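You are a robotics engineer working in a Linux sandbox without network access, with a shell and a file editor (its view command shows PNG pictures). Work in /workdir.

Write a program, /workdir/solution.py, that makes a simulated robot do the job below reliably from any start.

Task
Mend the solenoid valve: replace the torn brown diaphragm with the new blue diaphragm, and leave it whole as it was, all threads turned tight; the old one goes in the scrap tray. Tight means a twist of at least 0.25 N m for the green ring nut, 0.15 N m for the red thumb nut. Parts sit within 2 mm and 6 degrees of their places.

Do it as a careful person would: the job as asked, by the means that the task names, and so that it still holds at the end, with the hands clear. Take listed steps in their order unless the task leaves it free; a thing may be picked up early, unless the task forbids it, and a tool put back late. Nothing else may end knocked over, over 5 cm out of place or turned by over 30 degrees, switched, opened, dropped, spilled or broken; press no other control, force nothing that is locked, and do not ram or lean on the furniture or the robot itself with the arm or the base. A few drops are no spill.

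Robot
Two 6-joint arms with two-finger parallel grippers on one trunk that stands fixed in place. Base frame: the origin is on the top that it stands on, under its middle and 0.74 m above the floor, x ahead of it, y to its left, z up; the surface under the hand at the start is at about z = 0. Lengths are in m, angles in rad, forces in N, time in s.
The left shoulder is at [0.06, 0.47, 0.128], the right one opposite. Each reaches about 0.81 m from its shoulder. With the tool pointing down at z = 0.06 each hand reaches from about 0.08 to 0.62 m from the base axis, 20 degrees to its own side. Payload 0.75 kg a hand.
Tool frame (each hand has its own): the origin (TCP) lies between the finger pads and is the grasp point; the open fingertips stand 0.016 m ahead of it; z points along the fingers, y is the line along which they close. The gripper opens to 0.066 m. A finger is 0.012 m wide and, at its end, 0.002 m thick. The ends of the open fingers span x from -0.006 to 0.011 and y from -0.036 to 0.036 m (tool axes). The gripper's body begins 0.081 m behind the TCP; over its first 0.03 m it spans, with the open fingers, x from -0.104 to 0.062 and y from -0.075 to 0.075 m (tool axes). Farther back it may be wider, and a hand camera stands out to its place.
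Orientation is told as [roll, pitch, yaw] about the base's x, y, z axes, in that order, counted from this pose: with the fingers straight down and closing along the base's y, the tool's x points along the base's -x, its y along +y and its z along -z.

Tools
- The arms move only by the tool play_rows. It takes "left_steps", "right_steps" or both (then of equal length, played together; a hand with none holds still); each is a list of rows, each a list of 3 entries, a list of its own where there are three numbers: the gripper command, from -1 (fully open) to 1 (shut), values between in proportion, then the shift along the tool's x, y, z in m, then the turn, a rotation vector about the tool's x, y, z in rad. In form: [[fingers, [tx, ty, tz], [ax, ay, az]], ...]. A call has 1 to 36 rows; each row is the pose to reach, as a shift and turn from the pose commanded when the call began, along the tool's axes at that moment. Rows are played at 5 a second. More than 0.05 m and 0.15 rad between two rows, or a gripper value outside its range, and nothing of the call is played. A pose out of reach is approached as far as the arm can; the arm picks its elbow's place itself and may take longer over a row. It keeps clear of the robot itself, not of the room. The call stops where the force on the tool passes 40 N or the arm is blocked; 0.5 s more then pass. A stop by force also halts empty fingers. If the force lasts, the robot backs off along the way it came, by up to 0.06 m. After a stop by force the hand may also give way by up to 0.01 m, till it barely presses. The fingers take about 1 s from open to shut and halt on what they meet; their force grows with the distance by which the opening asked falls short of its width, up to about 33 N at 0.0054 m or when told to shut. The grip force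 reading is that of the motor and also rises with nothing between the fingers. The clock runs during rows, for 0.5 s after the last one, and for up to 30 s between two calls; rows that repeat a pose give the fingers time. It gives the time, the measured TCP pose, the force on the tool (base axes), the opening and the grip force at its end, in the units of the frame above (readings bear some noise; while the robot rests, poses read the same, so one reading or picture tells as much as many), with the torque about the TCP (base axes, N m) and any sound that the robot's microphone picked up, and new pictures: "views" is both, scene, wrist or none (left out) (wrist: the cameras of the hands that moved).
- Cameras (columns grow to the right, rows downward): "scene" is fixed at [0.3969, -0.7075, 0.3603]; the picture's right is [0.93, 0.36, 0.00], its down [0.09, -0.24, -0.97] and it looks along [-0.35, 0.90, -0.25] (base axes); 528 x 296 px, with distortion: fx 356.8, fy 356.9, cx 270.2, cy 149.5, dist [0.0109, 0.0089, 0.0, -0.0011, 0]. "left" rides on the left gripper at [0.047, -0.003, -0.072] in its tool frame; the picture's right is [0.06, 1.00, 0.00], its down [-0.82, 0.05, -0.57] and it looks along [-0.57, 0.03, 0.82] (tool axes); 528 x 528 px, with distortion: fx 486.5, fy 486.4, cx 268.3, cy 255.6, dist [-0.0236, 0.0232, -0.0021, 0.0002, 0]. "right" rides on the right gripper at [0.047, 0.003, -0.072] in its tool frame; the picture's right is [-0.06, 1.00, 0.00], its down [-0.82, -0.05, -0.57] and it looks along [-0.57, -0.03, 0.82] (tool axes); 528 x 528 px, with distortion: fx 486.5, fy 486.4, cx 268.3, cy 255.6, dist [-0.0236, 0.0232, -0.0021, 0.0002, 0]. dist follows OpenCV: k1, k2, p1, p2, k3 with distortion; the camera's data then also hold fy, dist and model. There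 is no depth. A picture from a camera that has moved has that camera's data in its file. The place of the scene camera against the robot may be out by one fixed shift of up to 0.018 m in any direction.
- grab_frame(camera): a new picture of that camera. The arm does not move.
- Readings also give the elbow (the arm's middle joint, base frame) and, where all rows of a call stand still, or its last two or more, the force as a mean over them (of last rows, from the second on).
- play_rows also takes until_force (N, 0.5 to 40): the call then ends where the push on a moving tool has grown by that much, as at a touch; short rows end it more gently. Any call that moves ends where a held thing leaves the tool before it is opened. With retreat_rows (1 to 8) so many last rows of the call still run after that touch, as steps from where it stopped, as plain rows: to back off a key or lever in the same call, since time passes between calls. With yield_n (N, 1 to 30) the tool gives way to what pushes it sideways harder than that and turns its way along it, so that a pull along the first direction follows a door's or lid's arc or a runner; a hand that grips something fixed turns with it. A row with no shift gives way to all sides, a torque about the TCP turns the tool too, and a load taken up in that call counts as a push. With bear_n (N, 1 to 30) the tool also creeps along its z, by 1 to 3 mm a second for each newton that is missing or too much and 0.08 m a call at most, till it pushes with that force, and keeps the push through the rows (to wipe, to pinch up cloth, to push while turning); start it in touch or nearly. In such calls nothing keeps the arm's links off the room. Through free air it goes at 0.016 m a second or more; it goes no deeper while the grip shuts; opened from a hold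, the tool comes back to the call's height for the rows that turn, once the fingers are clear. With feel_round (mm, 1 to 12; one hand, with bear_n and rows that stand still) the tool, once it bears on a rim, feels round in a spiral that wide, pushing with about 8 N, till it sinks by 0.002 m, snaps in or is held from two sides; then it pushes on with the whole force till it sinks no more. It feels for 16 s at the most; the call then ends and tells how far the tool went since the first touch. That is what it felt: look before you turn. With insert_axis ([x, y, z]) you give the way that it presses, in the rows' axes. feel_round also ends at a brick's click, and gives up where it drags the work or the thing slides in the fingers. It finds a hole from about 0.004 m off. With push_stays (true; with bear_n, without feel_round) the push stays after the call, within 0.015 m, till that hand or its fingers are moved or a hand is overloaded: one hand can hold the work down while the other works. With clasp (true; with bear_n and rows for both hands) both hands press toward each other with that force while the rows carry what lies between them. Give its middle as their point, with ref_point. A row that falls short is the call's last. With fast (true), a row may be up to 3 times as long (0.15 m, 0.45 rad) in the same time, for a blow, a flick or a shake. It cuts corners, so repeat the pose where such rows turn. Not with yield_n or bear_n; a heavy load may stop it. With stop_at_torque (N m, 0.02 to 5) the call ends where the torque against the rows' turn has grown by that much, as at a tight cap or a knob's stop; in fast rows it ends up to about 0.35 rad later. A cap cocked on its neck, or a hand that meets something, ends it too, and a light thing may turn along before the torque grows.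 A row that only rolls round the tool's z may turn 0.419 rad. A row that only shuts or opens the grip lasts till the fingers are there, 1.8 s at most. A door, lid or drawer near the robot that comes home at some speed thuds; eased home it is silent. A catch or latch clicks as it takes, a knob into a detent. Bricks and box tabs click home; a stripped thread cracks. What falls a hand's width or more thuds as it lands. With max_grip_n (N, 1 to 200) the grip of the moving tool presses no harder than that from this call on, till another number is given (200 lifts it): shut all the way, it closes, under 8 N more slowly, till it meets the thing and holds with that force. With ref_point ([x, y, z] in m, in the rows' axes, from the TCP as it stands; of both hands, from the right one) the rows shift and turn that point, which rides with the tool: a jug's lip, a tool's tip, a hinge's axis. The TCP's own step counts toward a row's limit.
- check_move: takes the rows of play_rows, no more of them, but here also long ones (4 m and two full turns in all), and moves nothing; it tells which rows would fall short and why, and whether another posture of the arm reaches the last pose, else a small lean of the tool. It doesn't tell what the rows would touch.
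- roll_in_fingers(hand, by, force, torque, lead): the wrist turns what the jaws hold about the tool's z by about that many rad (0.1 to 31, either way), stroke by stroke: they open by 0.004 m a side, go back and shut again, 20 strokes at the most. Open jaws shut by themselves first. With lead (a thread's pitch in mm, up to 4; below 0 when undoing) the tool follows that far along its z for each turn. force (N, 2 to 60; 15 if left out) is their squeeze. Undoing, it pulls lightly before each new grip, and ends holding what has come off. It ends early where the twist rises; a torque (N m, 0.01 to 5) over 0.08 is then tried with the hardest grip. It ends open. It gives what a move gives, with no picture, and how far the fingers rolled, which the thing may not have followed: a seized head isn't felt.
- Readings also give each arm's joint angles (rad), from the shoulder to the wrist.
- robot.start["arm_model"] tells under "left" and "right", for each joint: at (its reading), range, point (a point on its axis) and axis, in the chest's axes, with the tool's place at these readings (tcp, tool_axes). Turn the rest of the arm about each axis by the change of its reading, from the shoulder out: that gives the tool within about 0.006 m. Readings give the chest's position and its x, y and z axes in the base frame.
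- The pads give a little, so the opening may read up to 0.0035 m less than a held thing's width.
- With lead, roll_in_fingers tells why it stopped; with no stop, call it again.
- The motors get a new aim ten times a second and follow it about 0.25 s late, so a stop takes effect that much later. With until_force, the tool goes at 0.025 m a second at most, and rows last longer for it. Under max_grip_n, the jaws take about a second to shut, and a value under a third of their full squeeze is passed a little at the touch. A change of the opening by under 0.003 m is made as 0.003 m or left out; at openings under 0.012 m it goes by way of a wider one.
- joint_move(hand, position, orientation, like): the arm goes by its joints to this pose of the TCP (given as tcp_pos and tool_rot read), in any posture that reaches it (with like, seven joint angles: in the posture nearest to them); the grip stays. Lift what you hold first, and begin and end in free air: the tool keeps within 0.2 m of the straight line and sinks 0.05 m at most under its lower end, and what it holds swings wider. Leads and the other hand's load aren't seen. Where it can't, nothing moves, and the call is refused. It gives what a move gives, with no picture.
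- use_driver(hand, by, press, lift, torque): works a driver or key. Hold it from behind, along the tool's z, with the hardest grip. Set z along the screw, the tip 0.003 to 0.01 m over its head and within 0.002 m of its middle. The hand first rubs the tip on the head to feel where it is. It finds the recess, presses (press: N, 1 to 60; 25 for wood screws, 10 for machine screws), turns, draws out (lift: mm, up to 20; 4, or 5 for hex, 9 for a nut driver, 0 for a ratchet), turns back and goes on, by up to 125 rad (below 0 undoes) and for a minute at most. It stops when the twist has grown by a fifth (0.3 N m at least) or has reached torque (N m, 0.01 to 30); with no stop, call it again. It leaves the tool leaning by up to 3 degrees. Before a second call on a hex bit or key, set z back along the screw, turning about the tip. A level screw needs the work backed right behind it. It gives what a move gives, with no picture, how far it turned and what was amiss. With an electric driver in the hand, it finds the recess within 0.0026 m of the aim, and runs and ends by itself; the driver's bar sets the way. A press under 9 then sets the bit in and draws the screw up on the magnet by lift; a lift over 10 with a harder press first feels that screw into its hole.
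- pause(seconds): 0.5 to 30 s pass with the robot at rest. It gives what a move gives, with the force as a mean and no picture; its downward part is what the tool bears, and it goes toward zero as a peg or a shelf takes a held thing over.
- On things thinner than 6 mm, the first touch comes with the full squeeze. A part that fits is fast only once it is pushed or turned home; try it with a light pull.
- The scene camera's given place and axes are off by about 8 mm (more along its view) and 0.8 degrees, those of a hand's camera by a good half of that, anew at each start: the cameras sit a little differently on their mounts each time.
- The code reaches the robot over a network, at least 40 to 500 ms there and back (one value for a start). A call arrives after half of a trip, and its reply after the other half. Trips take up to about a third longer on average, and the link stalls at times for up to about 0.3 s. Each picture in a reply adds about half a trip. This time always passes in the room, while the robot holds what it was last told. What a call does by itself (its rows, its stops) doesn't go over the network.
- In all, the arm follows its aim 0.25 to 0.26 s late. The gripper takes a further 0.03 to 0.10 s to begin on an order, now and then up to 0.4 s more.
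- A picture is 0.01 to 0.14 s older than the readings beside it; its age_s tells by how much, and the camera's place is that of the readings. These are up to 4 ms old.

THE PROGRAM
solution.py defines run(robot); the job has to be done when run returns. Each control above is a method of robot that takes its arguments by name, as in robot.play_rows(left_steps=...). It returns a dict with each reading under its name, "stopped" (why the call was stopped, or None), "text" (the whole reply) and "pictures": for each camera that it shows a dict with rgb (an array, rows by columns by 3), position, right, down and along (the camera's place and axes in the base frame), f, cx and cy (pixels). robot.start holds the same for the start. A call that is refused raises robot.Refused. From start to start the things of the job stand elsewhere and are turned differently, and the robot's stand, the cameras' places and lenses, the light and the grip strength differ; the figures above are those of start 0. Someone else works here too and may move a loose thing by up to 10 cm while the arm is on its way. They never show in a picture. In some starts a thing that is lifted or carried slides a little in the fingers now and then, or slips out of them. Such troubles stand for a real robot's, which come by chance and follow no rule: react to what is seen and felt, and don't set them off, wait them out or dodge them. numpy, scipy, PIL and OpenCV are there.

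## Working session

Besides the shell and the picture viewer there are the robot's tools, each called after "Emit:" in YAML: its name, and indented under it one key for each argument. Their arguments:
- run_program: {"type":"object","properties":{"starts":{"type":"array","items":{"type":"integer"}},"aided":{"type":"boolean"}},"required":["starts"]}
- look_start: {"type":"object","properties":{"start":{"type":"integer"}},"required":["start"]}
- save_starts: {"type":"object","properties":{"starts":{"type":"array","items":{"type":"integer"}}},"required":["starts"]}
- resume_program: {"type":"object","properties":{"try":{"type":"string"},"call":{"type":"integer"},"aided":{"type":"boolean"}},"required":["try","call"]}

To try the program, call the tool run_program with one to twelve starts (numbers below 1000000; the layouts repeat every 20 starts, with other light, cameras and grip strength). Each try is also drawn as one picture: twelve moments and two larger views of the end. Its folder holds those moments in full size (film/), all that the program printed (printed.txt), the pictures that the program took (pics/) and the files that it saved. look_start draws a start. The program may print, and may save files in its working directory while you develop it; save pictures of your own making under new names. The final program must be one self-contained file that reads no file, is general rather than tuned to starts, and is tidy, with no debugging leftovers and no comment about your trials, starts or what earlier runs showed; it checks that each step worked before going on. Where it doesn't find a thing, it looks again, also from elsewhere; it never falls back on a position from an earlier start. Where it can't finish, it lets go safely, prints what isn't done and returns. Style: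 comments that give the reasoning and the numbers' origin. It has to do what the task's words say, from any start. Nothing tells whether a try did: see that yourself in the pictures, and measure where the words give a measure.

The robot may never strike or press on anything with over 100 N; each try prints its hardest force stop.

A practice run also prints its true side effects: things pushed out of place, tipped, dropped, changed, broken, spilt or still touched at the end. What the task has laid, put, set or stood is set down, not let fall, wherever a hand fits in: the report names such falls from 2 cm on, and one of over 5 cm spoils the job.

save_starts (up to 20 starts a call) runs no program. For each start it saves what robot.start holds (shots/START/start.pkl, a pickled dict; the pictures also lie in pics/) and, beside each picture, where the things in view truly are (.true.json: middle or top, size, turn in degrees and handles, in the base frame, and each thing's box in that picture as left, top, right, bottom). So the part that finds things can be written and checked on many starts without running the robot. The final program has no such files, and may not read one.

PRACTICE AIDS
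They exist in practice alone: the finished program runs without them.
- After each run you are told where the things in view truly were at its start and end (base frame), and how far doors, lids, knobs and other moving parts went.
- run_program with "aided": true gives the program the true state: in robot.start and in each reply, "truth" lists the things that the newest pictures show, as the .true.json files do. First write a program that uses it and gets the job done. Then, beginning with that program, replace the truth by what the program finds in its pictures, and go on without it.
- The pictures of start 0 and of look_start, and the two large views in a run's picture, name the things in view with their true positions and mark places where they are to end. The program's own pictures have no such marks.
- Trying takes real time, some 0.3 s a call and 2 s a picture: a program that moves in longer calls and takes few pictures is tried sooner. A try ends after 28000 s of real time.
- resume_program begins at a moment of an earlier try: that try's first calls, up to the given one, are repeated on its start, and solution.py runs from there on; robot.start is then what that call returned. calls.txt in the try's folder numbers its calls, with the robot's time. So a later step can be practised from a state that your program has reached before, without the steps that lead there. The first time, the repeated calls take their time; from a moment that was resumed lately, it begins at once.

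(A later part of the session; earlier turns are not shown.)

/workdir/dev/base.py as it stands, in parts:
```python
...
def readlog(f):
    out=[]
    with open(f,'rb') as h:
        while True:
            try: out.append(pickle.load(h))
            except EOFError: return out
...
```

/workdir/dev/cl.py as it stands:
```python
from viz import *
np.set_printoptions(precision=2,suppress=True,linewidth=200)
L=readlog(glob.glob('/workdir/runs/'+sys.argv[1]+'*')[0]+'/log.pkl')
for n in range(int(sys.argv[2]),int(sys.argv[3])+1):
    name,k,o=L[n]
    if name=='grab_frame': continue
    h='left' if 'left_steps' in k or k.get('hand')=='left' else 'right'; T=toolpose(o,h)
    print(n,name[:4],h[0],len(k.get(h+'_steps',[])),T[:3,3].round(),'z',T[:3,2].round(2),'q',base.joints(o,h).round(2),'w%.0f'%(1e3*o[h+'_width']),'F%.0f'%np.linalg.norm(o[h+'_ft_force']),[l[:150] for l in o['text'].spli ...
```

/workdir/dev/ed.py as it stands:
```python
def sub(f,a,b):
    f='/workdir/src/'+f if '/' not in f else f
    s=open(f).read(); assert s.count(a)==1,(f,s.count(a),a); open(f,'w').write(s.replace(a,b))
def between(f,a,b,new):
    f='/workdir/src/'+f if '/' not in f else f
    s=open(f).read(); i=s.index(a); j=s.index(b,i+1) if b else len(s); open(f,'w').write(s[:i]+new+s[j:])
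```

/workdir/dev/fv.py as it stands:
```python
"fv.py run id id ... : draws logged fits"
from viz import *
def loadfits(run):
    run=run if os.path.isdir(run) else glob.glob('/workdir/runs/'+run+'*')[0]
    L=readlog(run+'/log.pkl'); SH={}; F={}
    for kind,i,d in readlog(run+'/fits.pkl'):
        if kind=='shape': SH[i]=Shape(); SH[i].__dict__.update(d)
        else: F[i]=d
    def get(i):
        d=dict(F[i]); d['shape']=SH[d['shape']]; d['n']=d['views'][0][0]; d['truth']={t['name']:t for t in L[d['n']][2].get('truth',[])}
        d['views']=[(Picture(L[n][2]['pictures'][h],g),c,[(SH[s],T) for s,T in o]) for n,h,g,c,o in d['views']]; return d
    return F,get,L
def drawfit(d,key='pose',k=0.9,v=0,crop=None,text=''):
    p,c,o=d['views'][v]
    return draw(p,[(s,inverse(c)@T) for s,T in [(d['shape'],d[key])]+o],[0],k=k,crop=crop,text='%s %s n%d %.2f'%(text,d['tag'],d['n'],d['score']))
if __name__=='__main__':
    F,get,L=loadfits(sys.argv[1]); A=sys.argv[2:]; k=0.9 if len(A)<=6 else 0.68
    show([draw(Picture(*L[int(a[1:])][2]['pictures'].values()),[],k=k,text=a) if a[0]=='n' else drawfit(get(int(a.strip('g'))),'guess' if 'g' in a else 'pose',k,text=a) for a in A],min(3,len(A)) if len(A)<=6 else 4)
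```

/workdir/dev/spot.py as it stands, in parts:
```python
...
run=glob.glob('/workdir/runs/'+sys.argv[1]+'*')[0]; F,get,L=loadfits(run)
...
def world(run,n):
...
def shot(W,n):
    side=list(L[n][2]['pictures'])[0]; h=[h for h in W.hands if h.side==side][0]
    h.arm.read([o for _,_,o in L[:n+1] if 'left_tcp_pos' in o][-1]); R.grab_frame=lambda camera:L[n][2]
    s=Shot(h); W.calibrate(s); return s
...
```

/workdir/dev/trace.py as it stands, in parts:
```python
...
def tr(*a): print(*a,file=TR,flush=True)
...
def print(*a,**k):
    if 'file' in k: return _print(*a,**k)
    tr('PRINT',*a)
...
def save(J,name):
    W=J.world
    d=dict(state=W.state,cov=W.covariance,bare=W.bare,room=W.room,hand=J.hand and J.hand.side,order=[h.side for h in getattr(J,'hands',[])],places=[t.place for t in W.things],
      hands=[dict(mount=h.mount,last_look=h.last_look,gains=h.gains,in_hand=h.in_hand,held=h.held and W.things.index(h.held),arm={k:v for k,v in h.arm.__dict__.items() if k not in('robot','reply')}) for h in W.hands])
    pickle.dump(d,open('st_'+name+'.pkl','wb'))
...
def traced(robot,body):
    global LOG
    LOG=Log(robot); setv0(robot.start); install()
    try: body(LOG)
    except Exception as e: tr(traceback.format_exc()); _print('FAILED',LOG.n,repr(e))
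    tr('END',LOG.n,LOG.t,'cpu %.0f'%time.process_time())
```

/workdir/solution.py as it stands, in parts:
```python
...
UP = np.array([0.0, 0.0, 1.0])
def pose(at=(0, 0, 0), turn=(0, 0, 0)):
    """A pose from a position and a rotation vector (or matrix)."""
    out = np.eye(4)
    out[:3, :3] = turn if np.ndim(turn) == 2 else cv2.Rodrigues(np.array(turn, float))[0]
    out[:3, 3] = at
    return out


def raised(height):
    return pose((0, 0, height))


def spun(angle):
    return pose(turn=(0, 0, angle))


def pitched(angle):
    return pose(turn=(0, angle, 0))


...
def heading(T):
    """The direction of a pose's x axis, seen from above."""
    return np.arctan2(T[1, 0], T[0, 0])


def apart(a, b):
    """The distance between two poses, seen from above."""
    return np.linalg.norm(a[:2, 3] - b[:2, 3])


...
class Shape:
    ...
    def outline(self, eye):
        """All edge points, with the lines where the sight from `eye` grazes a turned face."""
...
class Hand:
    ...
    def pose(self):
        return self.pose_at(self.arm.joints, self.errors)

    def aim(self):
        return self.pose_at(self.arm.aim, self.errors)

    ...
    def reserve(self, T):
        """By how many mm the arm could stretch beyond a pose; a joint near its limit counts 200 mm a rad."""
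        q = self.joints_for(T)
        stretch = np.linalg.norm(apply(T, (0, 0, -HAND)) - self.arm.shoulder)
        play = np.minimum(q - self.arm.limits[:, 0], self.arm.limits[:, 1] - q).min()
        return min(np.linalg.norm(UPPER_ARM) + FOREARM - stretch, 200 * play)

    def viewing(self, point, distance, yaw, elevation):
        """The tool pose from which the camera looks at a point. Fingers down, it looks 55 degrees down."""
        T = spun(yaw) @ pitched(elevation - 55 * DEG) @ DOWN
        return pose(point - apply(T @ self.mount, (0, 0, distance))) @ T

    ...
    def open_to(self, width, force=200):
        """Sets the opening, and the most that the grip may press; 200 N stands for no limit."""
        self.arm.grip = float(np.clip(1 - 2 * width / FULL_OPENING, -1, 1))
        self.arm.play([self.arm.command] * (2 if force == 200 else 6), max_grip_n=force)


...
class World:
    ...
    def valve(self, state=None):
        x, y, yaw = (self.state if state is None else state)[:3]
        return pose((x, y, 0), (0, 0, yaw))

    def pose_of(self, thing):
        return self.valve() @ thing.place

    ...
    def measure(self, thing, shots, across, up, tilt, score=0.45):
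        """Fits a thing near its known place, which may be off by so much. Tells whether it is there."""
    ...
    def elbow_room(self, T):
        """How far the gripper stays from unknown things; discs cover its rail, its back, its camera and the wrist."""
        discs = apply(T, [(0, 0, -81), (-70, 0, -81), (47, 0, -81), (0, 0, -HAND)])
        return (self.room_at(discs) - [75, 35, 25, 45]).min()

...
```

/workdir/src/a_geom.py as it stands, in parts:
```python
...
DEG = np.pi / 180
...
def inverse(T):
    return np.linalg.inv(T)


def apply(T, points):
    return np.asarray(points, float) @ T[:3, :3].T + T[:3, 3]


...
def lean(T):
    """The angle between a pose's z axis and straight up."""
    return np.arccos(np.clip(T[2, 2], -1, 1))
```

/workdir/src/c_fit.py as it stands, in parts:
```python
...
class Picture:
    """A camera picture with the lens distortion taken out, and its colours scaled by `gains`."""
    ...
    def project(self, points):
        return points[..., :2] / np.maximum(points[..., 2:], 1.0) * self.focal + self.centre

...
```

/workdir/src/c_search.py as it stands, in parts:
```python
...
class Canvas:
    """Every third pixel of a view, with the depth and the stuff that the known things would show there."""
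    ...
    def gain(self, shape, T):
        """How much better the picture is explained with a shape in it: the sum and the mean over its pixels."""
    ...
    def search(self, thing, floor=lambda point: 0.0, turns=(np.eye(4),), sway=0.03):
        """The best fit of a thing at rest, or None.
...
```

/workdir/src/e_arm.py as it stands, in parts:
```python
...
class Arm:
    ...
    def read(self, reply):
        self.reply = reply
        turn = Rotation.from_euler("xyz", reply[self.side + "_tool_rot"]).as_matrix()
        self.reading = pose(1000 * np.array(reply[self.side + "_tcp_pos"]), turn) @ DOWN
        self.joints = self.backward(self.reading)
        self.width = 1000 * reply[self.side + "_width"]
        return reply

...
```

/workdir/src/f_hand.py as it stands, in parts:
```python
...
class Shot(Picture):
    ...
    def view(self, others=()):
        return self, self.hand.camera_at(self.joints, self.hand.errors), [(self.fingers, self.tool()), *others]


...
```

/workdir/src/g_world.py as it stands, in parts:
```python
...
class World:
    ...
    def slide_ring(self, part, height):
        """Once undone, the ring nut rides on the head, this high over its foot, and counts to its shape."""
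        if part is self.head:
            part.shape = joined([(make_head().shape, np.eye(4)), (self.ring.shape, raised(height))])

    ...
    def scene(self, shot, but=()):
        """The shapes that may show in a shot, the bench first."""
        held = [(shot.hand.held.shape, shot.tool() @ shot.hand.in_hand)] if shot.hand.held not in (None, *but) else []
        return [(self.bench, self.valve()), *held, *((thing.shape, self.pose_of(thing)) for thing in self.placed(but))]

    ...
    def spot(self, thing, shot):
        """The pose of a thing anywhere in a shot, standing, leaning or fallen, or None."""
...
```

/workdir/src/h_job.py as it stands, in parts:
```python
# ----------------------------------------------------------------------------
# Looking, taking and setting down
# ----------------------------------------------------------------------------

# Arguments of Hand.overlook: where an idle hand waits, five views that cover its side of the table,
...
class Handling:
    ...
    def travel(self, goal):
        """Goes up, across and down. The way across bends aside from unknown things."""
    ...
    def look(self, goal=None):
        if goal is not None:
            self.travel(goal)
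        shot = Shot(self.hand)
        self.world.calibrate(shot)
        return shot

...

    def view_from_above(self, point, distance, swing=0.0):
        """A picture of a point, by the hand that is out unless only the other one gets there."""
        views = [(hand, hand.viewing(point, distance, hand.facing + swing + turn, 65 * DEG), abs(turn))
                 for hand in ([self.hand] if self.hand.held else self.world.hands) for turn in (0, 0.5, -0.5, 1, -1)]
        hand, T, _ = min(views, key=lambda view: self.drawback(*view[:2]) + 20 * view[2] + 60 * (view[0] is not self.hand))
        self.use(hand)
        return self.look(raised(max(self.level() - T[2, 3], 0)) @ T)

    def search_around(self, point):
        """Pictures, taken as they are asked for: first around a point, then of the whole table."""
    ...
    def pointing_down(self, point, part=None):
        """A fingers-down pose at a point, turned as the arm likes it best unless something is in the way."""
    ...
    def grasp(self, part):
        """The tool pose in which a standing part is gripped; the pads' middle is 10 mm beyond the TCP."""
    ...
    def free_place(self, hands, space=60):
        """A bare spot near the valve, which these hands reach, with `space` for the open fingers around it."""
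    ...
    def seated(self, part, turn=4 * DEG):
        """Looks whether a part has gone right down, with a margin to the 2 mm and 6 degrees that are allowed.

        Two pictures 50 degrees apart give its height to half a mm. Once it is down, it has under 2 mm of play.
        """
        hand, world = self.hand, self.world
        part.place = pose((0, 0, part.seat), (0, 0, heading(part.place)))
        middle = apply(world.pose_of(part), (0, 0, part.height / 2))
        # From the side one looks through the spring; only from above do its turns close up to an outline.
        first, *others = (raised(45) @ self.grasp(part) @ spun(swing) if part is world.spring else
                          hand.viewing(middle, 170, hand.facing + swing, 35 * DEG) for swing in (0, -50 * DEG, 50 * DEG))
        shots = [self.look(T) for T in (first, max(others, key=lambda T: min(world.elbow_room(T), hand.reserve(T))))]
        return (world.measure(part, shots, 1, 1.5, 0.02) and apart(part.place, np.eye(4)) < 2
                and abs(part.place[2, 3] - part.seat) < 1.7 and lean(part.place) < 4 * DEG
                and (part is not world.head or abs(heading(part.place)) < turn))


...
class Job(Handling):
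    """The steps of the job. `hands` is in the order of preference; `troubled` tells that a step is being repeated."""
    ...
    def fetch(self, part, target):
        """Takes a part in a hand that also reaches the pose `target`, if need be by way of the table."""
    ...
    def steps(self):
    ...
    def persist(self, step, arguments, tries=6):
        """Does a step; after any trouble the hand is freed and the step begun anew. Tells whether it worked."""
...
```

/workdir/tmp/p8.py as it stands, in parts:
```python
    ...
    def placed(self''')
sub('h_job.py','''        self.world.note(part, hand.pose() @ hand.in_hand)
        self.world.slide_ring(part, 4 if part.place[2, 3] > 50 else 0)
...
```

```bash
cd /workdir/dev && cat > tq.py <<'E'
"detection rate of spot on the 060 views: tq.py part"
from spot import *
import spot,re
from multiprocessing import Pool
last=[]
se=Canvas.search
def s2(c,thing,*a,**k):
    f=se(c,thing,*a,**k)
    last.append('-' if f is None else '%.2f/%d/%.2f'%(f.score,f.count,c.gain(thing.shape,f.pose)[1])); return f
Canvas.search=s2
def one(run):
    spot.L=L=readlog(run+'/log.pkl'); txt=open(run+'/trace.txt').read(); n0=int(re.search(r'(\d+) == scrap',txt)[1]); W=world(run,n0); W.slide_ring(W.head,0); out=''; ims=[]
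    for l in txt.split('\n'):
        if not l.startswith('DATA') or l.split()[1] not in sys.argv[1:]: continue
        th=getattr(W,l.split()[1]); keep,th.place=th.place,None; ns,at=map(eval,re.findall(r'\[.*?\]',l)); out+=run[-3:]+' '+l.split()[1]
        for n in ns:
            s=shot(W,n); last.clear(); T=W.spot(th,s)
            e=None if T is None else np.linalg.norm(apply(T,(0,0,th.heart))-at)
            ok=T is not None and e<9 and lean(T)<15*DEG
            out+=' | %s %s'%('ok' if ok else 'NONE' if T is None else 'BAD%.0f,%.0f'%(e,lean(T)/DEG),last[0])
            px=s.project(apply(inverse(s.view()[1]),at)); ims.append(cv2.resize(cv2.getRectSubPix(s.rgb.clip(0,255).astype(np.uint8),(100,100),tuple(map(float,px))),None,fx=1.2,fy=1.2))
        th.place=keep; W.slide_ring(W.head,0); out+='\n'
    return out,ims
with Pool(4) as p: R_=p.map(one,sorted(glob.glob('/workdir/runs/060*')))
print(''.join(r[0] for r in R_))
rows=[np.hstack(r[1][:6]) for r in R_]; cv2.imwrite('/workdir/tmp/a.png',np.hstack([np.vstack(rows[:5]),np.vstack(rows[5:])])[...,::-1])
E
nproc; time python3 tq.py spring; cp ../tmp/a.png ../tmp/b.png; python3 tq.py plate head new
```

```text
2Traceback (most recent call last):
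  File "/workdir/dev/tq.py", line 2, in <module>
    from spot import *
  File "/workdir/dev/spot.py", line 4, in <module>
    run=glob.glob('/workdir/runs/'+sys.argv[1]+'*')[0]; F,get,L=loadfits(run)
        ~~~~~~~~~~~~~~~~~~~~~~~~~~~~~~~~~~~~~~~~~~~^^^
IndexError: list index out of range

real	0m0.479s
user	0m0.415s
sys	0m0.052s
Traceback (most recent call last):
  File "/workdir/dev/tq.py", line 2, in <module>
    from spot import *
  File "/workdir/dev/spot.py", line 4, in <module>
    run=glob.glob('/workdir/runs/'+sys.argv[1]+'*')[0]; F,get,L=loadfits(run)
        ~~~~~~~~~~~~~~~~~~~~~~~~~~~~~~~~~~~~~~~~~~~^^^
IndexError: list index out of range
```

View /workdir/tmp/b.png

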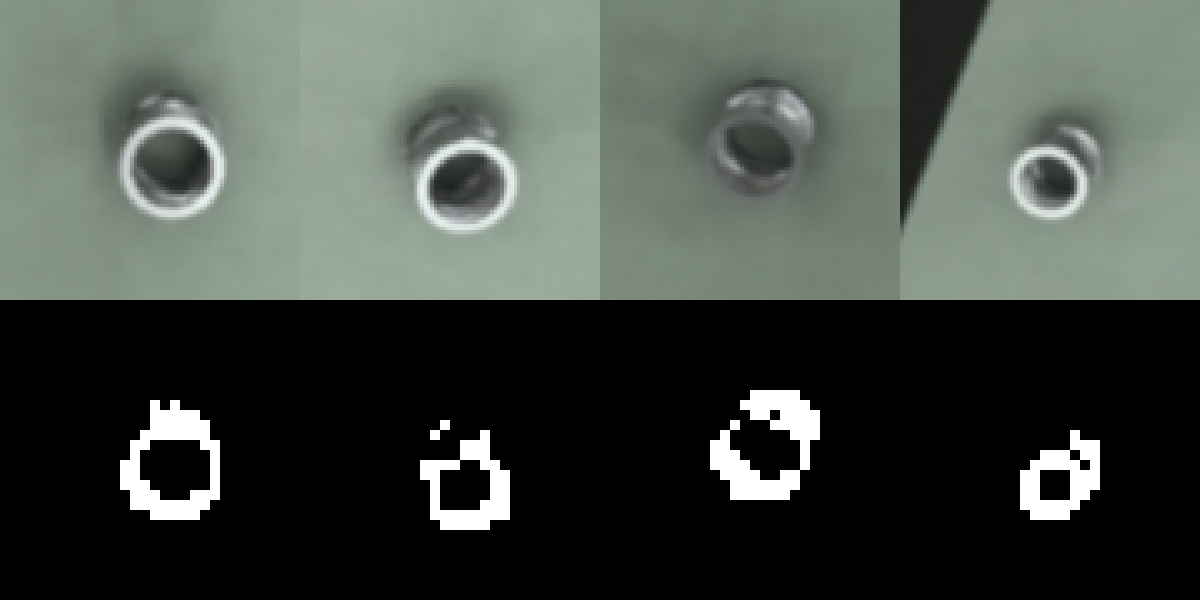

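```bash
cd /workdir/dev && sed -i 's/Pool(4)/Pool(2)/' tq.py && time python3 tq.py 060 spring; cp ../tmp/a.png ../tmp/b.png; python3 tq.py 060 plate head new
```

```text
149 spring | NONE - | NONE 0.76/76/0.31 | NONE - | NONE - | NONE - | NONE -
152 spring | BAD5,90 - | BAD3,90 - | BAD3,90 - | ok 0.97/80/0.56 | ok 0.85/52/0.45 | BAD3,90 -
153 spring | BAD3,90 - | BAD3,90 - | NONE - | NONE - | NONE - | NONE -
154 spring | BAD5,90 - | ok 0.86/76/0.42 | BAD6,90 - | NONE - | BAD177,90 0.70/54/0.34 | BAD3,90 -
155 spring | ok 0.87/53/0.35 | ok 0.81/77/0.33 | NONE - | ok 0.91/77/0.34 | NONE - | NONE -
156 spring | NONE 0.75/53/0.40 | ok 0.82/78/0.45 | NONE - | ok 0.97/78/0.50 | NONE - | NONE 0.70/79/0.38
157 spring | NONE - | ok 0.88/77/0.52 | ok 0.97/38/0.43 | ok 0.96/70/0.52 | ok 0.82/44/0.31 | ok 0.83/76/0.36
158 spring | BAD8,90 - | ok 0.87/75/0.38 | BAD2,90 - | NONE - | NONE - | ok 0.81/77/0.36
159 spring | BAD2,90 - | ok 0.82/72/0.46 | ok 1.00/32/0.41 | ok 0.97/72/0.54 | ok 0.79/43/0.35 | NONE 0.76/71/0.33
160 spring | ok 0.79/57/0.32 | ok 0.87/75/0.37 | NONE - | ok 0.90/73/0.36 | NONE - | NONE 0.72/72/0.30

149 plate | ok 0.95/85/0.67 | ok 0.91/129/0.68 | ok 0.91/89/0.65 | ok 0.92/128/0.70 | ok 0.97/92/0.71 | ok 0.95/122/0.69
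149 head | ok 0.91/184/0.54 | ok 0.81/233/0.52
149 new | ok 0.99/89/0.87 | ok 1.00/115/0.88
152 plate | ok 0.99/88/0.79 | ok 0.93/140/0.83 | ok 0.93/87/0.81 | ok 0.95/141/0.84 | ok 0.87/93/0.70 | ok 0.92/136/0.75
152 head | ok 0.94/245/0.58 | ok 0.96/257/0.62
152 new | ok 1.00/72/0.90 | ok 1.00/114/0.92
153 plate | ok 0.96/85/0.62 | ok 0.92/145/0.68 | ok 0.93/92/0.63 | ok 0.92/131/0.66 | ok 0.91/86/0.63 | ok 0.91/140/0.66
153 head | ok 0.87/240/0.54 | ok 0.89/264/0.59
153 new | ok 1.00/75/0.85 | ok 1.00/112/0.90
154 plate | ok 0.97/89/0.73 | ok 0.93/134/0.77 | ok 0.98/85/0.77 | ok 0.94/131/0.79 | ok 0.90/94/0.67 | ok 0.93/134/0.74
154 head | ok 0.88/248/0.56 | ok 0.94/268/0.60
154 new | ok 1.00/68/0.88 | ok 1.00/113/0.90
155 plate | ok 0.92/96/0.76 | ok 0.91/139/0.71 | ok 0.95/99/0.75 | ok 0.94/135/0.69 | ok 0.92/93/0.72 | ok 0.91/134/0.66
155 head | ok 0.97/225/0.60 | ok 0.90/264/0.60
155 new | ok 1.00/87/0.87 | ok 1.00/107/0.91
156 plate | ok 0.92/101/0.76 | ok 0.92/131/0.75 | ok 0.93/92/0.76 | ok 0.91/139/0.81 | ok 0.93/94/0.74 | ok 0.90/143/0.74
156 head | ok 0.98/228/0.61 | ok 0.93/264/0.58
156 new | ok 1.00/85/0.84 | ok 1.00/118/0.88
157 plate | ok 0.98/86/0.72 | ok 0.94/139/0.78 | ok 0.94/85/0.73 | ok 0.98/142/0.76 | ok 0.97/93/0.80 | ok 0.91/144/0.74
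157 head | ok 0.85/250/0.55 | ok 0.94/270/0.59
157 new | ok 1.00/63/0.88 | ok 1.00/118/0.87
158 plate | ok 0.98/86/0.74 | ok 0.91/135/0.77 | ok 0.96/90/0.75 | ok 0.95/139/0.75 | ok 0.87/95/0.70 | ok 0.92/130/0.71
158 head | ok 0.89/239/0.57 | ok 0.91/267/0.61
158 new | ok 1.00/68/0.88 | ok 1.00/112/0.91
159 plate | ok 0.98/84/0.77 | ok 0.89/135/0.78 | ok 0.95/83/0.75 | ok 0.95/131/0.79 | ok 0.91/89/0.73 | ok 0.90/132/0.74
159 head | ok 0.90/230/0.56 | ok 0.89/263/0.58
159 new | ok 1.00/77/0.85 | ok 1.00/115/0.91
160 plate | ok 0.99/96/0.68 | ok 0.95/139/0.64 | ok 0.94/102/0.69 | ok 0.98/132/0.65 | ok 0.90/98/0.67 | ok 0.91/139/0.69
160 head | ok 0.87/242/0.57 | ok 0.86/273/0.53
160 new | ok 1.00/84/0.83 | ok 1.00/117/0.87

real	0m18.945s
user	0m30.764s
sys	0m1.457s
```

View /workdir/tmp/b.png

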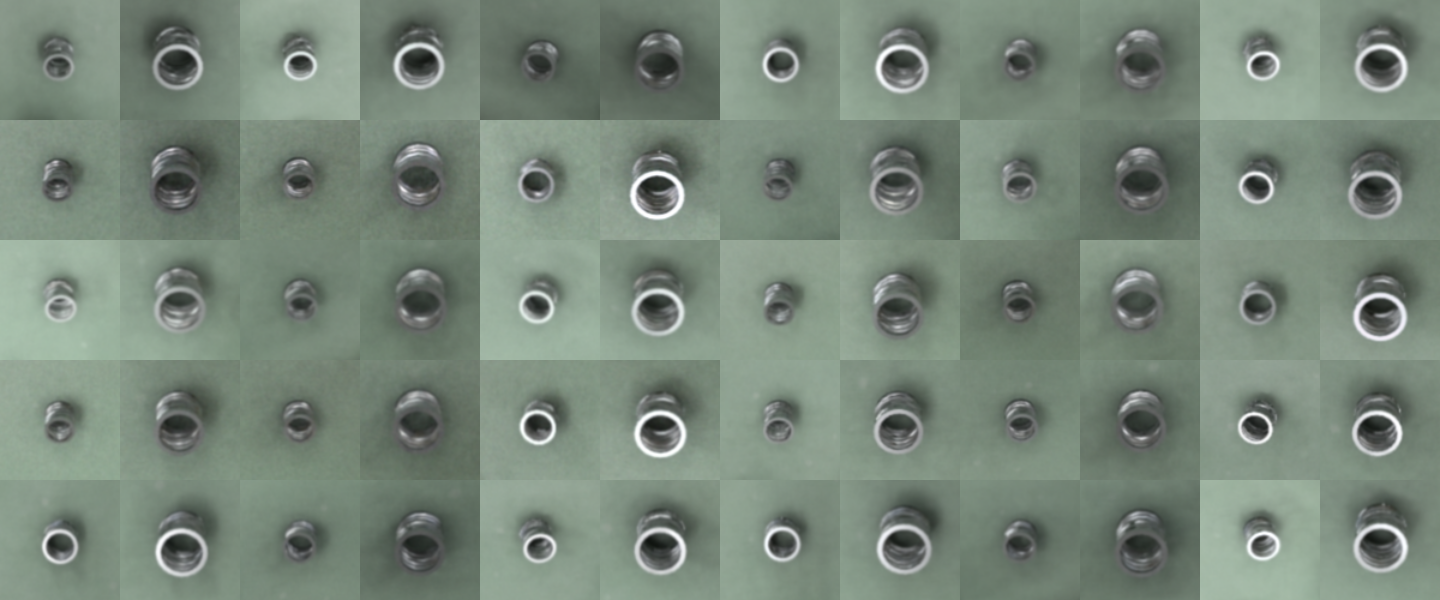

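```bash
cd /workdir/dev && grep -h "DATA spring" ../runs/04*/trace.txt; grep -l "spring.*tilt \(8\|9\)[0-9]" ../runs/*/trace.txt; cat dropall.py drop.py
```

```text
DATA spring [95, 97, 99, 101] [ 53. 178.   8.] 90 from [ 80. 225.  70.]
../runs/038_start117/trace.txt
../runs/047_start123/trace.txt
../runs/055_start149/trace.txt
def run(robot):
    def body(r):
        J=load(r,RUN,STATE); W=J.world; rnd=np.random.default_rng(SEED)
        for part,word in ((W.old,'torn'),(W.new,'new'),(W.plate,'plate'),(W.spring,'spring'),(W.head,'thumb')):
            J.fetch(part,W.valve()); h=J.hand; p=J.free_place([h]); p[2]=J.level() if part is not W.spring else 70
            J.travel(pose(p,h.aim()[:3,:3])@pitched(rnd.choice([-1,1])*rnd.uniform(25,45)*DEG)); h.open_to(h.arm.width+14); h.held=None; h.open_to(66)
            J.travel(J.pointing_down(p+50*UP))
            at=None
            for s in J.search_around(p):
                t=[t for t in LOG.last['truth'] if word in t['name'] and t.get('centre') is not None and 'goal' not in t['name']]
                if t: at=1e3*np.array(t[0]['centre']); break
            if at is None: continue
            ns=[J.view_from_above(at,d,sw).n for d,sw in ((320,0),(200,0),(200,1.1),(200,-1.1))]
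            tr('DATA',word,ns,at,t[0].get('tilt'),'from',p)
            W.note(part,pose(np.r_[at[:2],0]))
    traced(robot,body)
# dev: self-made slips. DROPS: {part word: [(nth pick, fraction of the travel, extra height)]}
def add_drops(DROPS):
    cnt={}; pend=[None]; op=Handling.pick; ot=Handling.travel
    def pick(J,part):
        op(J,part); k=[w for w in DROPS if w in part.name]; cnt[part.name]=cnt.get(part.name,0)+1
        pend[0]=[d for d in DROPS[k[0]] if d[0]==cnt[part.name]] if k else None
    def travel(J,goal):
        if pend[0] and J.hand.held:
            _,fr,tilt=pend[0][0]; pend[0]=None; h=J.hand; a=h.aim(); p=a[:3,3]+fr*(goal-a)[:3,3]; p[2]=J.level() if h.held.name!="spring" or fr>0.5 else 60
            ot(J,pose(p,a[:3,:3])@pitched(tilt*DEG)); w=h.arm.width; tr('PRINT drop',h.held.name)
            h.open_to(w+12); h.open_to(0); h.move(pose(p,a[:3,:3]))
        ot(J,goal)
    Handling.pick=pick; Handling.travel=travel
```

```bash
cd /workdir/dev && python3 - <<'E'
from ed import *
sub('h_job.py','def view_from_above(self, point, distance, swing=0.0):','def view_from_above(self, point, distance, swing=0.0, elevation=65 * DEG):')
sub('h_job.py','hand.facing + swing + turn, 65 * DEG), abs(turn))','hand.facing + swing + turn, elevation), abs(turn))')
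between('h_job.py','''        part.place = pose((0, 0, part.seat), (0, 0, heading(part.place)))''','''

# ----------------------------------------------------------------------------
# The job''','''        part.place = home = pose((0, 0, part.seat), (0, 0, heading(part.place)))
        middle = apply(world.pose_of(part), (0, 0, part.height / 2))
        # From the side one looks through the spring; only from above do its turns close up to an outline.
        first, *others = (raised(45) @ self.grasp(part) @ spun(swing) if part is world.spring else
                          hand.viewing(middle, 170, hand.facing + swing, 35 * DEG) for swing in (0, -50 * DEG, 50 * DEG))

        def room(T):
            return min(world.elbow_room(T), hand.reserve(T))

        second, third = sorted(others, key=room, reverse=True)
        shots = [self.look(first)]
        for T in [second, third] if room(third) > 10 else [second]:
            shots.append(self.look(T))
            part.place = home
            if (world.measure(part, shots, 1, 1.5, 0.02, score=0.4) and apart(part.place, home) < 2
                    and abs(part.place[2, 3] - part.seat) < 1.7 and lean(part.place) < 4 * DEG
                    and (part is not world.head or abs(heading(part.place)) < turn)):
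                return True
        return False
''')
E
cat > lay.py <<'E'
def run(robot):
    def body(r):
        J=Job(r); W=J.world; rng=np.random.default_rng(int(r.start['left_tcp_pos'][0]*1e4)); th=W.spring
        for _,step,*a in J.steps()[:4]: assert J.persist(step,a)
        def views(tag,mid):
            ns=[J.view_from_above(mid+np.r_[rng.uniform(-60,60,2),0],320,sw).n for sw in (0,1.1,-1.1)]
            ns+=[J.view_from_above(mid+np.r_[rng.uniform(-4,4,2),0],170,sw,85*DEG).n for sw in (-1.1,0,1.1)]
            t=[t for t in LOG.last['truth'] if 'spring' in t['name'] and t.get('centre') is not None]
            tr('DATA',tag,ns,mid.round(1).tolist(),t and (t[0].get('tilt'),t[0]['yaw']))
        save(J,'s%d'%LOG.n); tr(LOG.n,'== scrap')
        views('standing',apply(W.pose_of(th),(0,0,9.5)))
        J.fetch(th,W.valve()); h=J.hand; p=J.free_place([h]); p[2]=75
        if rng.random()<0.4: p=apply(W.valve(),(rng.choice([-70,70]),30,100))
        J.travel(pose(p,h.aim()[:3,:3])@spun(rng.uniform(-.7,.7))@pitched(rng.choice([-1,1])*35*DEG)); h.open_to(h.arm.width+14); h.held=None; h.open_to(66)
        J.travel(J.pointing_down(p+50*UP))
        for s in J.search_around(p):
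            t=[t for t in LOG.last['truth'] if 'spring' in t['name'] and t.get('centre') is not None and 'goal' not in t['name']]
            if t: return views('lying',1e3*np.array(t[0]['centre']))
    traced(robot,body)
E
cd ..; cat src/*.py dev/trace.py dev/lay.py > solution.py
```

```text
(no output)
```

Emit:
run_program:
  starts: [149,153,154,156,161,162,163,164]
  aided: true

```text
start 149: the program ran to its end; ended at 310 s after 206 calls; force stops 0; side effects: none; picture: runs/061_start149/film.png
truly, at the start (base frame, m): new blue diaphragm middle [0.109, -0.155, 0.013], turned -118.0 degrees; grey valve bonnet middle [0.15, 0.1, 0.097], turned 90.0 degrees; solenoid coil middle [0.15, 0.109, 0.11], turned 90.0 degrees; green ring nut middle [0.15, 0.1, 0.065], turned 90.0 degrees; red thumb nut middle [0.15, 0.1, 0.13], turned 90.0 degrees; scrap tray middle [0.015, 0.251, 0.018], turned 91.0 degrees
truly, at the end (base frame, m): new blue diaphragm middle [0.109, -0.155, 0.013], turned -118.0 degrees; white backing plate middle [0.15, 0.1, 0.068], turned 90.0 degrees; valve spring middle [0.089, 0.132, 0.008], turned -180.0 degrees; grey valve bonnet middle [0.261, 0.1, 0.036], turned 89.0 degrees; solenoid coil middle [0.261, 0.109, 0.049], turned 89.0 degrees; green ring nut middle [0.261, 0.099, 0.009], turned -120.0 degrees; red thumb nut middle [0.261, 0.1, 0.069], turned 89.0 degrees; torn brown diaphragm middle [0.15, 0.1, 0.071], turned 90.0 degrees; scrap tray top [0.015, 0.251, 0.004], turned 91.0 degrees; scrap tray middle [0.015, 0.251, 0.018], turned 91.0 degrees; leaflet middle [-0.184, 0.014, 0.133], turned 87.0 degrees

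start 153: the program ran to its end; ended at 309 s after 200 calls; force stops 0; side effects: none; picture: runs/061_start153/film.png
truly, at the start (base frame, m): new blue diaphragm middle [0.137, 0.185, 0.013], turned -6.0 degrees; grey valve bonnet middle [0.3, 0.15, 0.097], turned -90.0 degrees; solenoid coil middle [0.3, 0.141, 0.11], turned -90.0 degrees; green ring nut middle [0.3, 0.15, 0.065], turned -90.0 degrees; red thumb nut middle [0.3, 0.15, 0.13], turned -90.0 degrees; scrap tray top [0.228, -0.108, 0.004], turned -81.0 degrees; leaflet middle [0.517, 0.281, 0.133], turned -99.0 degrees
truly, at the end (base frame, m): new blue diaphragm middle [0.137, 0.185, 0.013], turned -6.0 degrees; white backing plate middle [0.3, 0.15, 0.068], turned -90.0 degrees; valve spring middle [0.149, 0.17, 0.011], turned -122.0 degrees; grey valve bonnet middle [0.189, 0.119, 0.036], turned -90.0 degrees; solenoid coil middle [0.189, 0.11, 0.049], turned -90.0 degrees; green ring nut middle [0.189, 0.12, 0.009], turned 60.0 degrees; red thumb nut middle [0.189, 0.119, 0.069], turned -90.0 degrees; torn brown diaphragm middle [0.3, 0.15, 0.071], turned -90.0 degrees; scrap tray top [0.228, -0.108, 0.004], turned -81.0 degrees; scrap tray middle [0.228, -0.108, 0.018], turned -81.0 degrees; leaflet middle [0.517, 0.281, 0.133], turned -99.0 degrees

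start 154: the program ran to its end; ended at 343 s after 220 calls; force stops 0; side effects: none; picture: runs/061_start154/film.png
truly, at the start (base frame, m): new blue diaphragm middle [0.126, 0.172, 0.013], turned -66.0 degrees; grey valve bonnet middle [0.3, 0.05, 0.097], turned -90.0 degrees; solenoid coil middle [0.3, 0.041, 0.11], turned -90.0 degrees; green ring nut middle [0.3, 0.05, 0.065], turned -90.0 degrees; red thumb nut middle [0.3, 0.05, 0.13], turned -90.0 degrees; scrap tray top [0.305, -0.177, 0.004], turned -90.0 degrees; scrap tray middle [0.305, -0.177, 0.018], turned -90.0 degrees; leaflet middle [0.692, -0.038, 0.133], turned -89.0 degrees
truly, at the end (base frame, m): new blue diaphragm middle [0.126, 0.172, 0.013], turned -66.0 degrees; valve spring middle [0.458, 0.121, 0.008], turned -97.0 degrees; grey valve bonnet middle [0.183, 0.048, 0.036], turned -90.0 degrees; solenoid coil middle [0.183, 0.038, 0.049], turned -90.0 degrees; green ring nut middle [0.184, 0.048, 0.009], turned 159.0 degrees; red thumb nut middle [0.183, 0.048, 0.069], turned -90.0 degrees; leaflet middle [0.692, -0.038, 0.133], turned -89.0 degrees; scrap tray middle [0.305, -0.177, 0.018], turned -90.0 degrees

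start 156: the program ran to its end; ended at 320 s after 204 calls; force stops 0; side effects: none; picture: runs/061_start156/film.png
truly, at the start (base frame, m): new blue diaphragm middle [0.196, -0.224, 0.013], turned 38.0 degrees; grey valve bonnet middle [0.15, 0.0, 0.097], turned 90.0 degrees; solenoid coil middle [0.15, 0.009, 0.11], turned 90.0 degrees; green ring nut middle [0.15, 0.0, 0.065], turned 90.0 degrees; red thumb nut middle [0.15, 0.0, 0.13], turned 90.0 degrees; scrap tray top [0.09, 0.229, 0.004], turned 118.0 degrees; scrap tray middle [0.09, 0.229, 0.018], turned 118.0 degrees
truly, at the end (base frame, m): new blue diaphragm middle [0.196, -0.224, 0.013], turned 38.0 degrees; white backing plate middle [0.15, 0.0, 0.068], turned 90.0 degrees; valve spring middle [0.017, 0.115, 0.01], turned 76.0 degrees; grey valve bonnet middle [0.264, -0.026, 0.036], turned 90.0 degrees; solenoid coil middle [0.264, -0.017, 0.049], turned 90.0 degrees; green ring nut middle [0.264, -0.026, 0.009], turned -115.0 degrees; red thumb nut middle [0.264, -0.026, 0.069], turned 90.0 degrees; torn brown diaphragm middle [0.15, 0.0, 0.071], turned 90.0 degrees; scrap tray top [0.09, 0.229, 0.004], turned 118.0 degrees; scrap tray middle [0.09, 0.229, 0.018], turned 118.0 degrees; leaflet middle [-0.176, 0.024, 0.133], turned 91.0 degrees
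FAILED 204 Trouble('a pose was out of reach')

start 161: the program ran to its end; ended at 300 s after 201 calls; force stops 0; side effects: none; picture: runs/061_start161/film.png
truly, at the start (base frame, m): new blue diaphragm middle [0.289, 0.274, 0.013], turned 39.0 degrees; grey valve bonnet middle [0.25, 0.0, 0.097], turned -90.0 degrees; solenoid coil middle [0.25, -0.009, 0.11], turned -90.0 degrees; green ring nut middle [0.25, 0.0, 0.065], turned -90.0 degrees; red thumb nut middle [0.25, 0.0, 0.13], turned -90.0 degrees; leaflet middle [0.513, -0.024, 0.133], turned -110.0 degrees; scrap tray middle [0.139, -0.252, 0.018], turned -56.0 degrees
truly, at the end (base frame, m): new blue diaphragm middle [0.289, 0.274, 0.013], turned 39.0 degrees; white backing plate middle [0.25, 0.0, 0.068], turned -90.0 degrees; valve spring middle [0.363, 0.017, 0.008], turned -103.0 degrees; grey valve bonnet middle [0.138, 0.078, 0.036], turned -90.0 degrees; solenoid coil middle [0.139, 0.069, 0.049], turned -90.0 degrees; green ring nut middle [0.139, 0.078, 0.009], turned 65.0 degrees; red thumb nut middle [0.138, 0.078, 0.069], turned -90.0 degrees; torn brown diaphragm middle [0.25, 0.0, 0.071], turned -90.0 degrees; scrap tray top [0.139, -0.252, 0.004], turned -56.0 degrees; leaflet middle [0.513, -0.024, 0.133], turned -110.0 degrees; scrap tray middle [0.139, -0.252, 0.018], turned -56.0 degrees

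start 162: the program ran to its end; ended at 296 s after 192 calls; force stops 0; side effects: none; picture: runs/061_start162/film.png
truly, at the start (base frame, m): new blue diaphragm middle [0.324, 0.136, 0.013], turned -22.0 degrees; grey valve bonnet middle [0.2, 0.05, 0.097], turned -90.0 degrees; solenoid coil middle [0.2, 0.041, 0.11], turned -90.0 degrees; green ring nut middle [0.2, 0.05, 0.065], turned -90.0 degrees; red thumb nut middle [0.2, 0.05, 0.13], turned -90.0 degrees; scrap tray middle [0.25, -0.178, 0.018], turned -71.0 degrees; leaflet middle [0.532, -0.066, 0.133], turned -104.0 degrees
truly, at the end (base frame, m): new blue diaphragm middle [0.324, 0.136, 0.013], turned -22.0 degrees; white backing plate middle [0.2, 0.05, 0.068], turned -90.0 degrees; valve spring middle [0.064, 0.204, 0.008], turned 166.0 degrees; grey valve bonnet middle [0.314, 0.051, 0.036], turned -90.0 degrees; solenoid coil middle [0.314, 0.042, 0.049], turned -90.0 degrees; green ring nut middle [0.314, 0.051, 0.009], turned 64.0 degrees; red thumb nut middle [0.314, 0.051, 0.069], turned -90.0 degrees; torn brown diaphragm middle [0.2, 0.05, 0.071], turned -90.0 degrees; scrap tray middle [0.25, -0.178, 0.018], turned -71.0 degrees

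start 163: the program ran to its end; ended at 311 s after 192 calls; force stops 0; side effects: none; picture: runs/061_start163/film.png
truly, at the start (base frame, m): new blue diaphragm middle [0.185, 0.276, 0.013], turned -102.0 degrees; grey valve bonnet middle [0.2, 0.05, 0.097], turned -90.0 degrees; solenoid coil middle [0.2, 0.041, 0.11], turned -90.0 degrees; green ring nut middle [0.2, 0.05, 0.065], turned -90.0 degrees; red thumb nut middle [0.2, 0.05, 0.13], turned -90.0 degrees; scrap tray top [0.198, -0.231, 0.004], turned -113.0 degrees; leaflet middle [0.457, 0.063, 0.133], turned -80.0 degrees; scrap tray middle [0.198, -0.231, 0.018], turned -113.0 degrees
truly, at the end (base frame, m): new blue diaphragm middle [0.185, 0.276, 0.013], turned -102.0 degrees; white backing plate middle [0.2, 0.05, 0.068], turned -90.0 degrees; valve spring middle [0.137, 0.174, 0.01], turned 38.0 degrees; grey valve bonnet middle [0.086, 0.135, 0.036], turned -90.0 degrees; solenoid coil middle [0.086, 0.125, 0.049], turned -90.0 degrees; green ring nut middle [0.087, 0.134, 0.009], turned 62.0 degrees; red thumb nut middle [0.086, 0.135, 0.069], turned -90.0 degrees; torn brown diaphragm middle [0.2, 0.05, 0.071], turned -90.0 degrees; scrap tray top [0.198, -0.231, 0.004], turned -113.0 degrees; leaflet middle [0.457, 0.063, 0.133], turned -80.0 degrees; scrap tray middle [0.198, -0.231, 0.018], turned -113.0 degrees

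start 164: the program ran to its end; ended at 316 s after 198 calls; force stops 0; side effects: none; picture: runs/061_start164/film.png
truly, at the start (base frame, m): new blue diaphragm middle [0.137, 0.047, 0.013], turned -46.0 degrees; grey valve bonnet middle [0.3, 0.15, 0.097], turned -90.0 degrees; solenoid coil middle [0.3, 0.141, 0.11], turned -90.0 degrees; green ring nut middle [0.3, 0.15, 0.065], turned -90.0 degrees; red thumb nut middle [0.3, 0.15, 0.13], turned -90.0 degrees; leaflet middle [0.621, 0.097, 0.133], turned -96.0 degrees
truly, at the end (base frame, m): new blue diaphragm middle [0.137, 0.047, 0.013], turned -46.0 degrees; white backing plate middle [0.3, 0.15, 0.068], turned -90.0 degrees; valve spring middle [0.412, 0.212, 0.008], turned -158.0 degrees; grey valve bonnet middle [0.19, 0.15, 0.036], turned -90.0 degrees; solenoid coil middle [0.19, 0.141, 0.049], turned -90.0 degrees; green ring nut middle [0.189, 0.151, 0.009], turned 60.0 degrees; red thumb nut middle [0.19, 0.15, 0.069], turned -90.0 degrees; leaflet middle [0.621, 0.097, 0.133], turned -96.0 degrees; scrap tray middle [0.335, -0.101, 0.018], turned -58.0 degrees
```

```bash
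cd /workdir && grep  "DATA\|Trouble\|Error" runs/061*/trace.txt
```

```text
runs/061_start149/trace.txt:DATA standing [168, 170, 172, 174, 176, 178] [265.9, 189.5, 10.0] (0, 92.0)
runs/061_start149/trace.txt:DATA lying [196, 198, 200, 202, 204, 206] [89.0, 132.0, 8.0] (90, -180.0)
runs/061_start153/trace.txt:DATA standing [162, 164, 166, 168, 170, 172] [184.0, 249.3, 8.6] (0, -89.0)
runs/061_start153/trace.txt:DATA lying [190, 192, 194, 196, 198, 200] [149.0, 170.0, 11.0] (90, -122.0)
runs/061_start154/trace.txt:DATA standing [177, 179, 181, 183, 185, 187] [410.8, 129.8, 8.2] (0, -89.0)
runs/061_start154/trace.txt:DATA lying [210, 212, 214, 216, 218, 220] [458.0, 121.0, 8.0] (90, -97.0)
runs/061_start156/trace.txt:DATA standing [167, 169, 171, 173, 175, 177] [255.4, -120.3, 10.4] (0, 115.0)
runs/061_start156/trace.txt:    raise Trouble(stopped)
runs/061_start156/trace.txt:<run_path>.Trouble: a pose was out of reach
runs/061_start161/trace.txt:DATA standing [163, 165, 167, 169, 171, 173] [355.2, 156.7, 9.3] (0, -90.0)
runs/061_start161/trace.txt:DATA lying [191, 193, 195, 197, 199, 201] [363.0, 17.0, 8.0] (90, -103.0)
runs/061_start162/trace.txt:DATA standing [154, 156, 158, 160, 162, 164] [90.3, 134.3, 8.7] (0, -89.0)
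runs/061_start162/trace.txt:DATA lying [182, 184, 186, 188, 190, 192] [64.0, 204.0, 8.0] (90, 166.0)
runs/061_start163/trace.txt:DATA standing [154, 156, 158, 160, 162, 164] [95.8, 223.5, 7.9] (0, -89.0)
runs/061_start163/trace.txt:DATA lying [182, 184, 186, 188, 190, 192] [137.0, 174.0, 10.0] (180, 38.0)
runs/061_start164/trace.txt:DATA standing [155, 157, 159, 161, 163, 165] [410.4, 151.3, 8.9] (0, -90.0)
runs/061_start164/trace.txt:DATA lying [188, 190, 192, 194, 196, 198] [412.0, 212.0, 8.0] (90, -158.0)
```

```bash
cd /workdir/dev && grep TEXT ../runs/061_start156/trace.txt | cut -c1-400; python3 cl.py 061_start156 198 204; cat > dsp.py <<'E'
"builds the spring view set"
import sys; sys.argv[1:]=['060']
from spot import *
import spot,re
out=[]
for run in sorted(glob.glob('/workdir/runs/06[01]*')):
    spot.L=L=readlog(run+'/log.pkl'); txt=open(run+'/trace.txt').read(); n0=int(re.search(r'(\d+) == scrap',txt)[1]); W=world(run,n0); W.slide_ring(W.head,0); W.spring.place=None
    for l in txt.split('\n'):
        if not l.startswith('DATA') or l.split()[1] not in ('spring','standing','lying'): continue
        ns,at=map(eval,re.findall(r'\[.*?\]',l)); ly='(90' in l
        for n in ns:
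            s=shot(W,n); p,c,o=s.view(W.scene(s)); P=Picture.__new__(Picture); P.__dict__.update({k:v for k,v in s.__dict__.items() if k not in('hand','fingers')})
            out.append(dict(run=run[-12:],n=n,at=np.array(at),lying=ly,pic=P.__dict__,cam=c,others=[(x.__dict__,T) for x,T in o],valve=W.valve(),tray=W.pose_of(W.tray)))
pickle.dump(out,open('/workdir/tmp/springs.pkl','wb'))
ims=[]
for d in out[60:]:
    P=Picture.__new__(Picture); P.__dict__.update(d['pic']); px=P.project(apply(inverse(d['cam']),d['at'])); ims.append(cv2.resize(cv2.getRectSubPix(P.rgb.clip(0,255).astype(np.uint8),(110,110),tuple(map(float,px))),None,fx=1.1,fy=1.1))
ims+=[0*ims[0]]*(-len(ims)%12)
cv2.imwrite('/workdir/tmp/a.png',np.vstack([np.hstack(ims[i:i+12]) for i in range(0,len(ims),12)])[...,::-1])
E
python3 dsp.py
```

```text
TEXT 203 ["left hand out of reach, approached as far as the arm can: row 9 (row 9: the arm would meet the robot's body; short by 0.001 m and 0.14 rad)"]
199 play l 9 [ 53. 156. 224.] z [ 0.06  0.14 -0.99] q [ 1.63 -0.06  1.66 -0.05  1.68 -0.54] w66 F14 []
201 play l 12 [ 27. 120. 119.] z [ 0.47  0.01 -0.88] q [ 1.92  0.14  1.85 -0.47  1.36 -1.09] w66 F6 []
203 play l 25 [ 21. 117. 120.] z [ 0.27  0.23 -0.94] q [ 1.8   0.23  1.68 -0.21  1.53 -0.56] w66 F15 ["left hand out of reach, approached as far as the arm can: row 9 (row 9: the arm would meet the robot's body; short by 0.001 m and 0.14 rad)"]
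204 join l 0 [ 21. 117. 120.] z [ 0.27  0.23 -0.94] q [ 1.8   0.23  1.68 -0.21  1.53 -0.56] w66 F3 []
```

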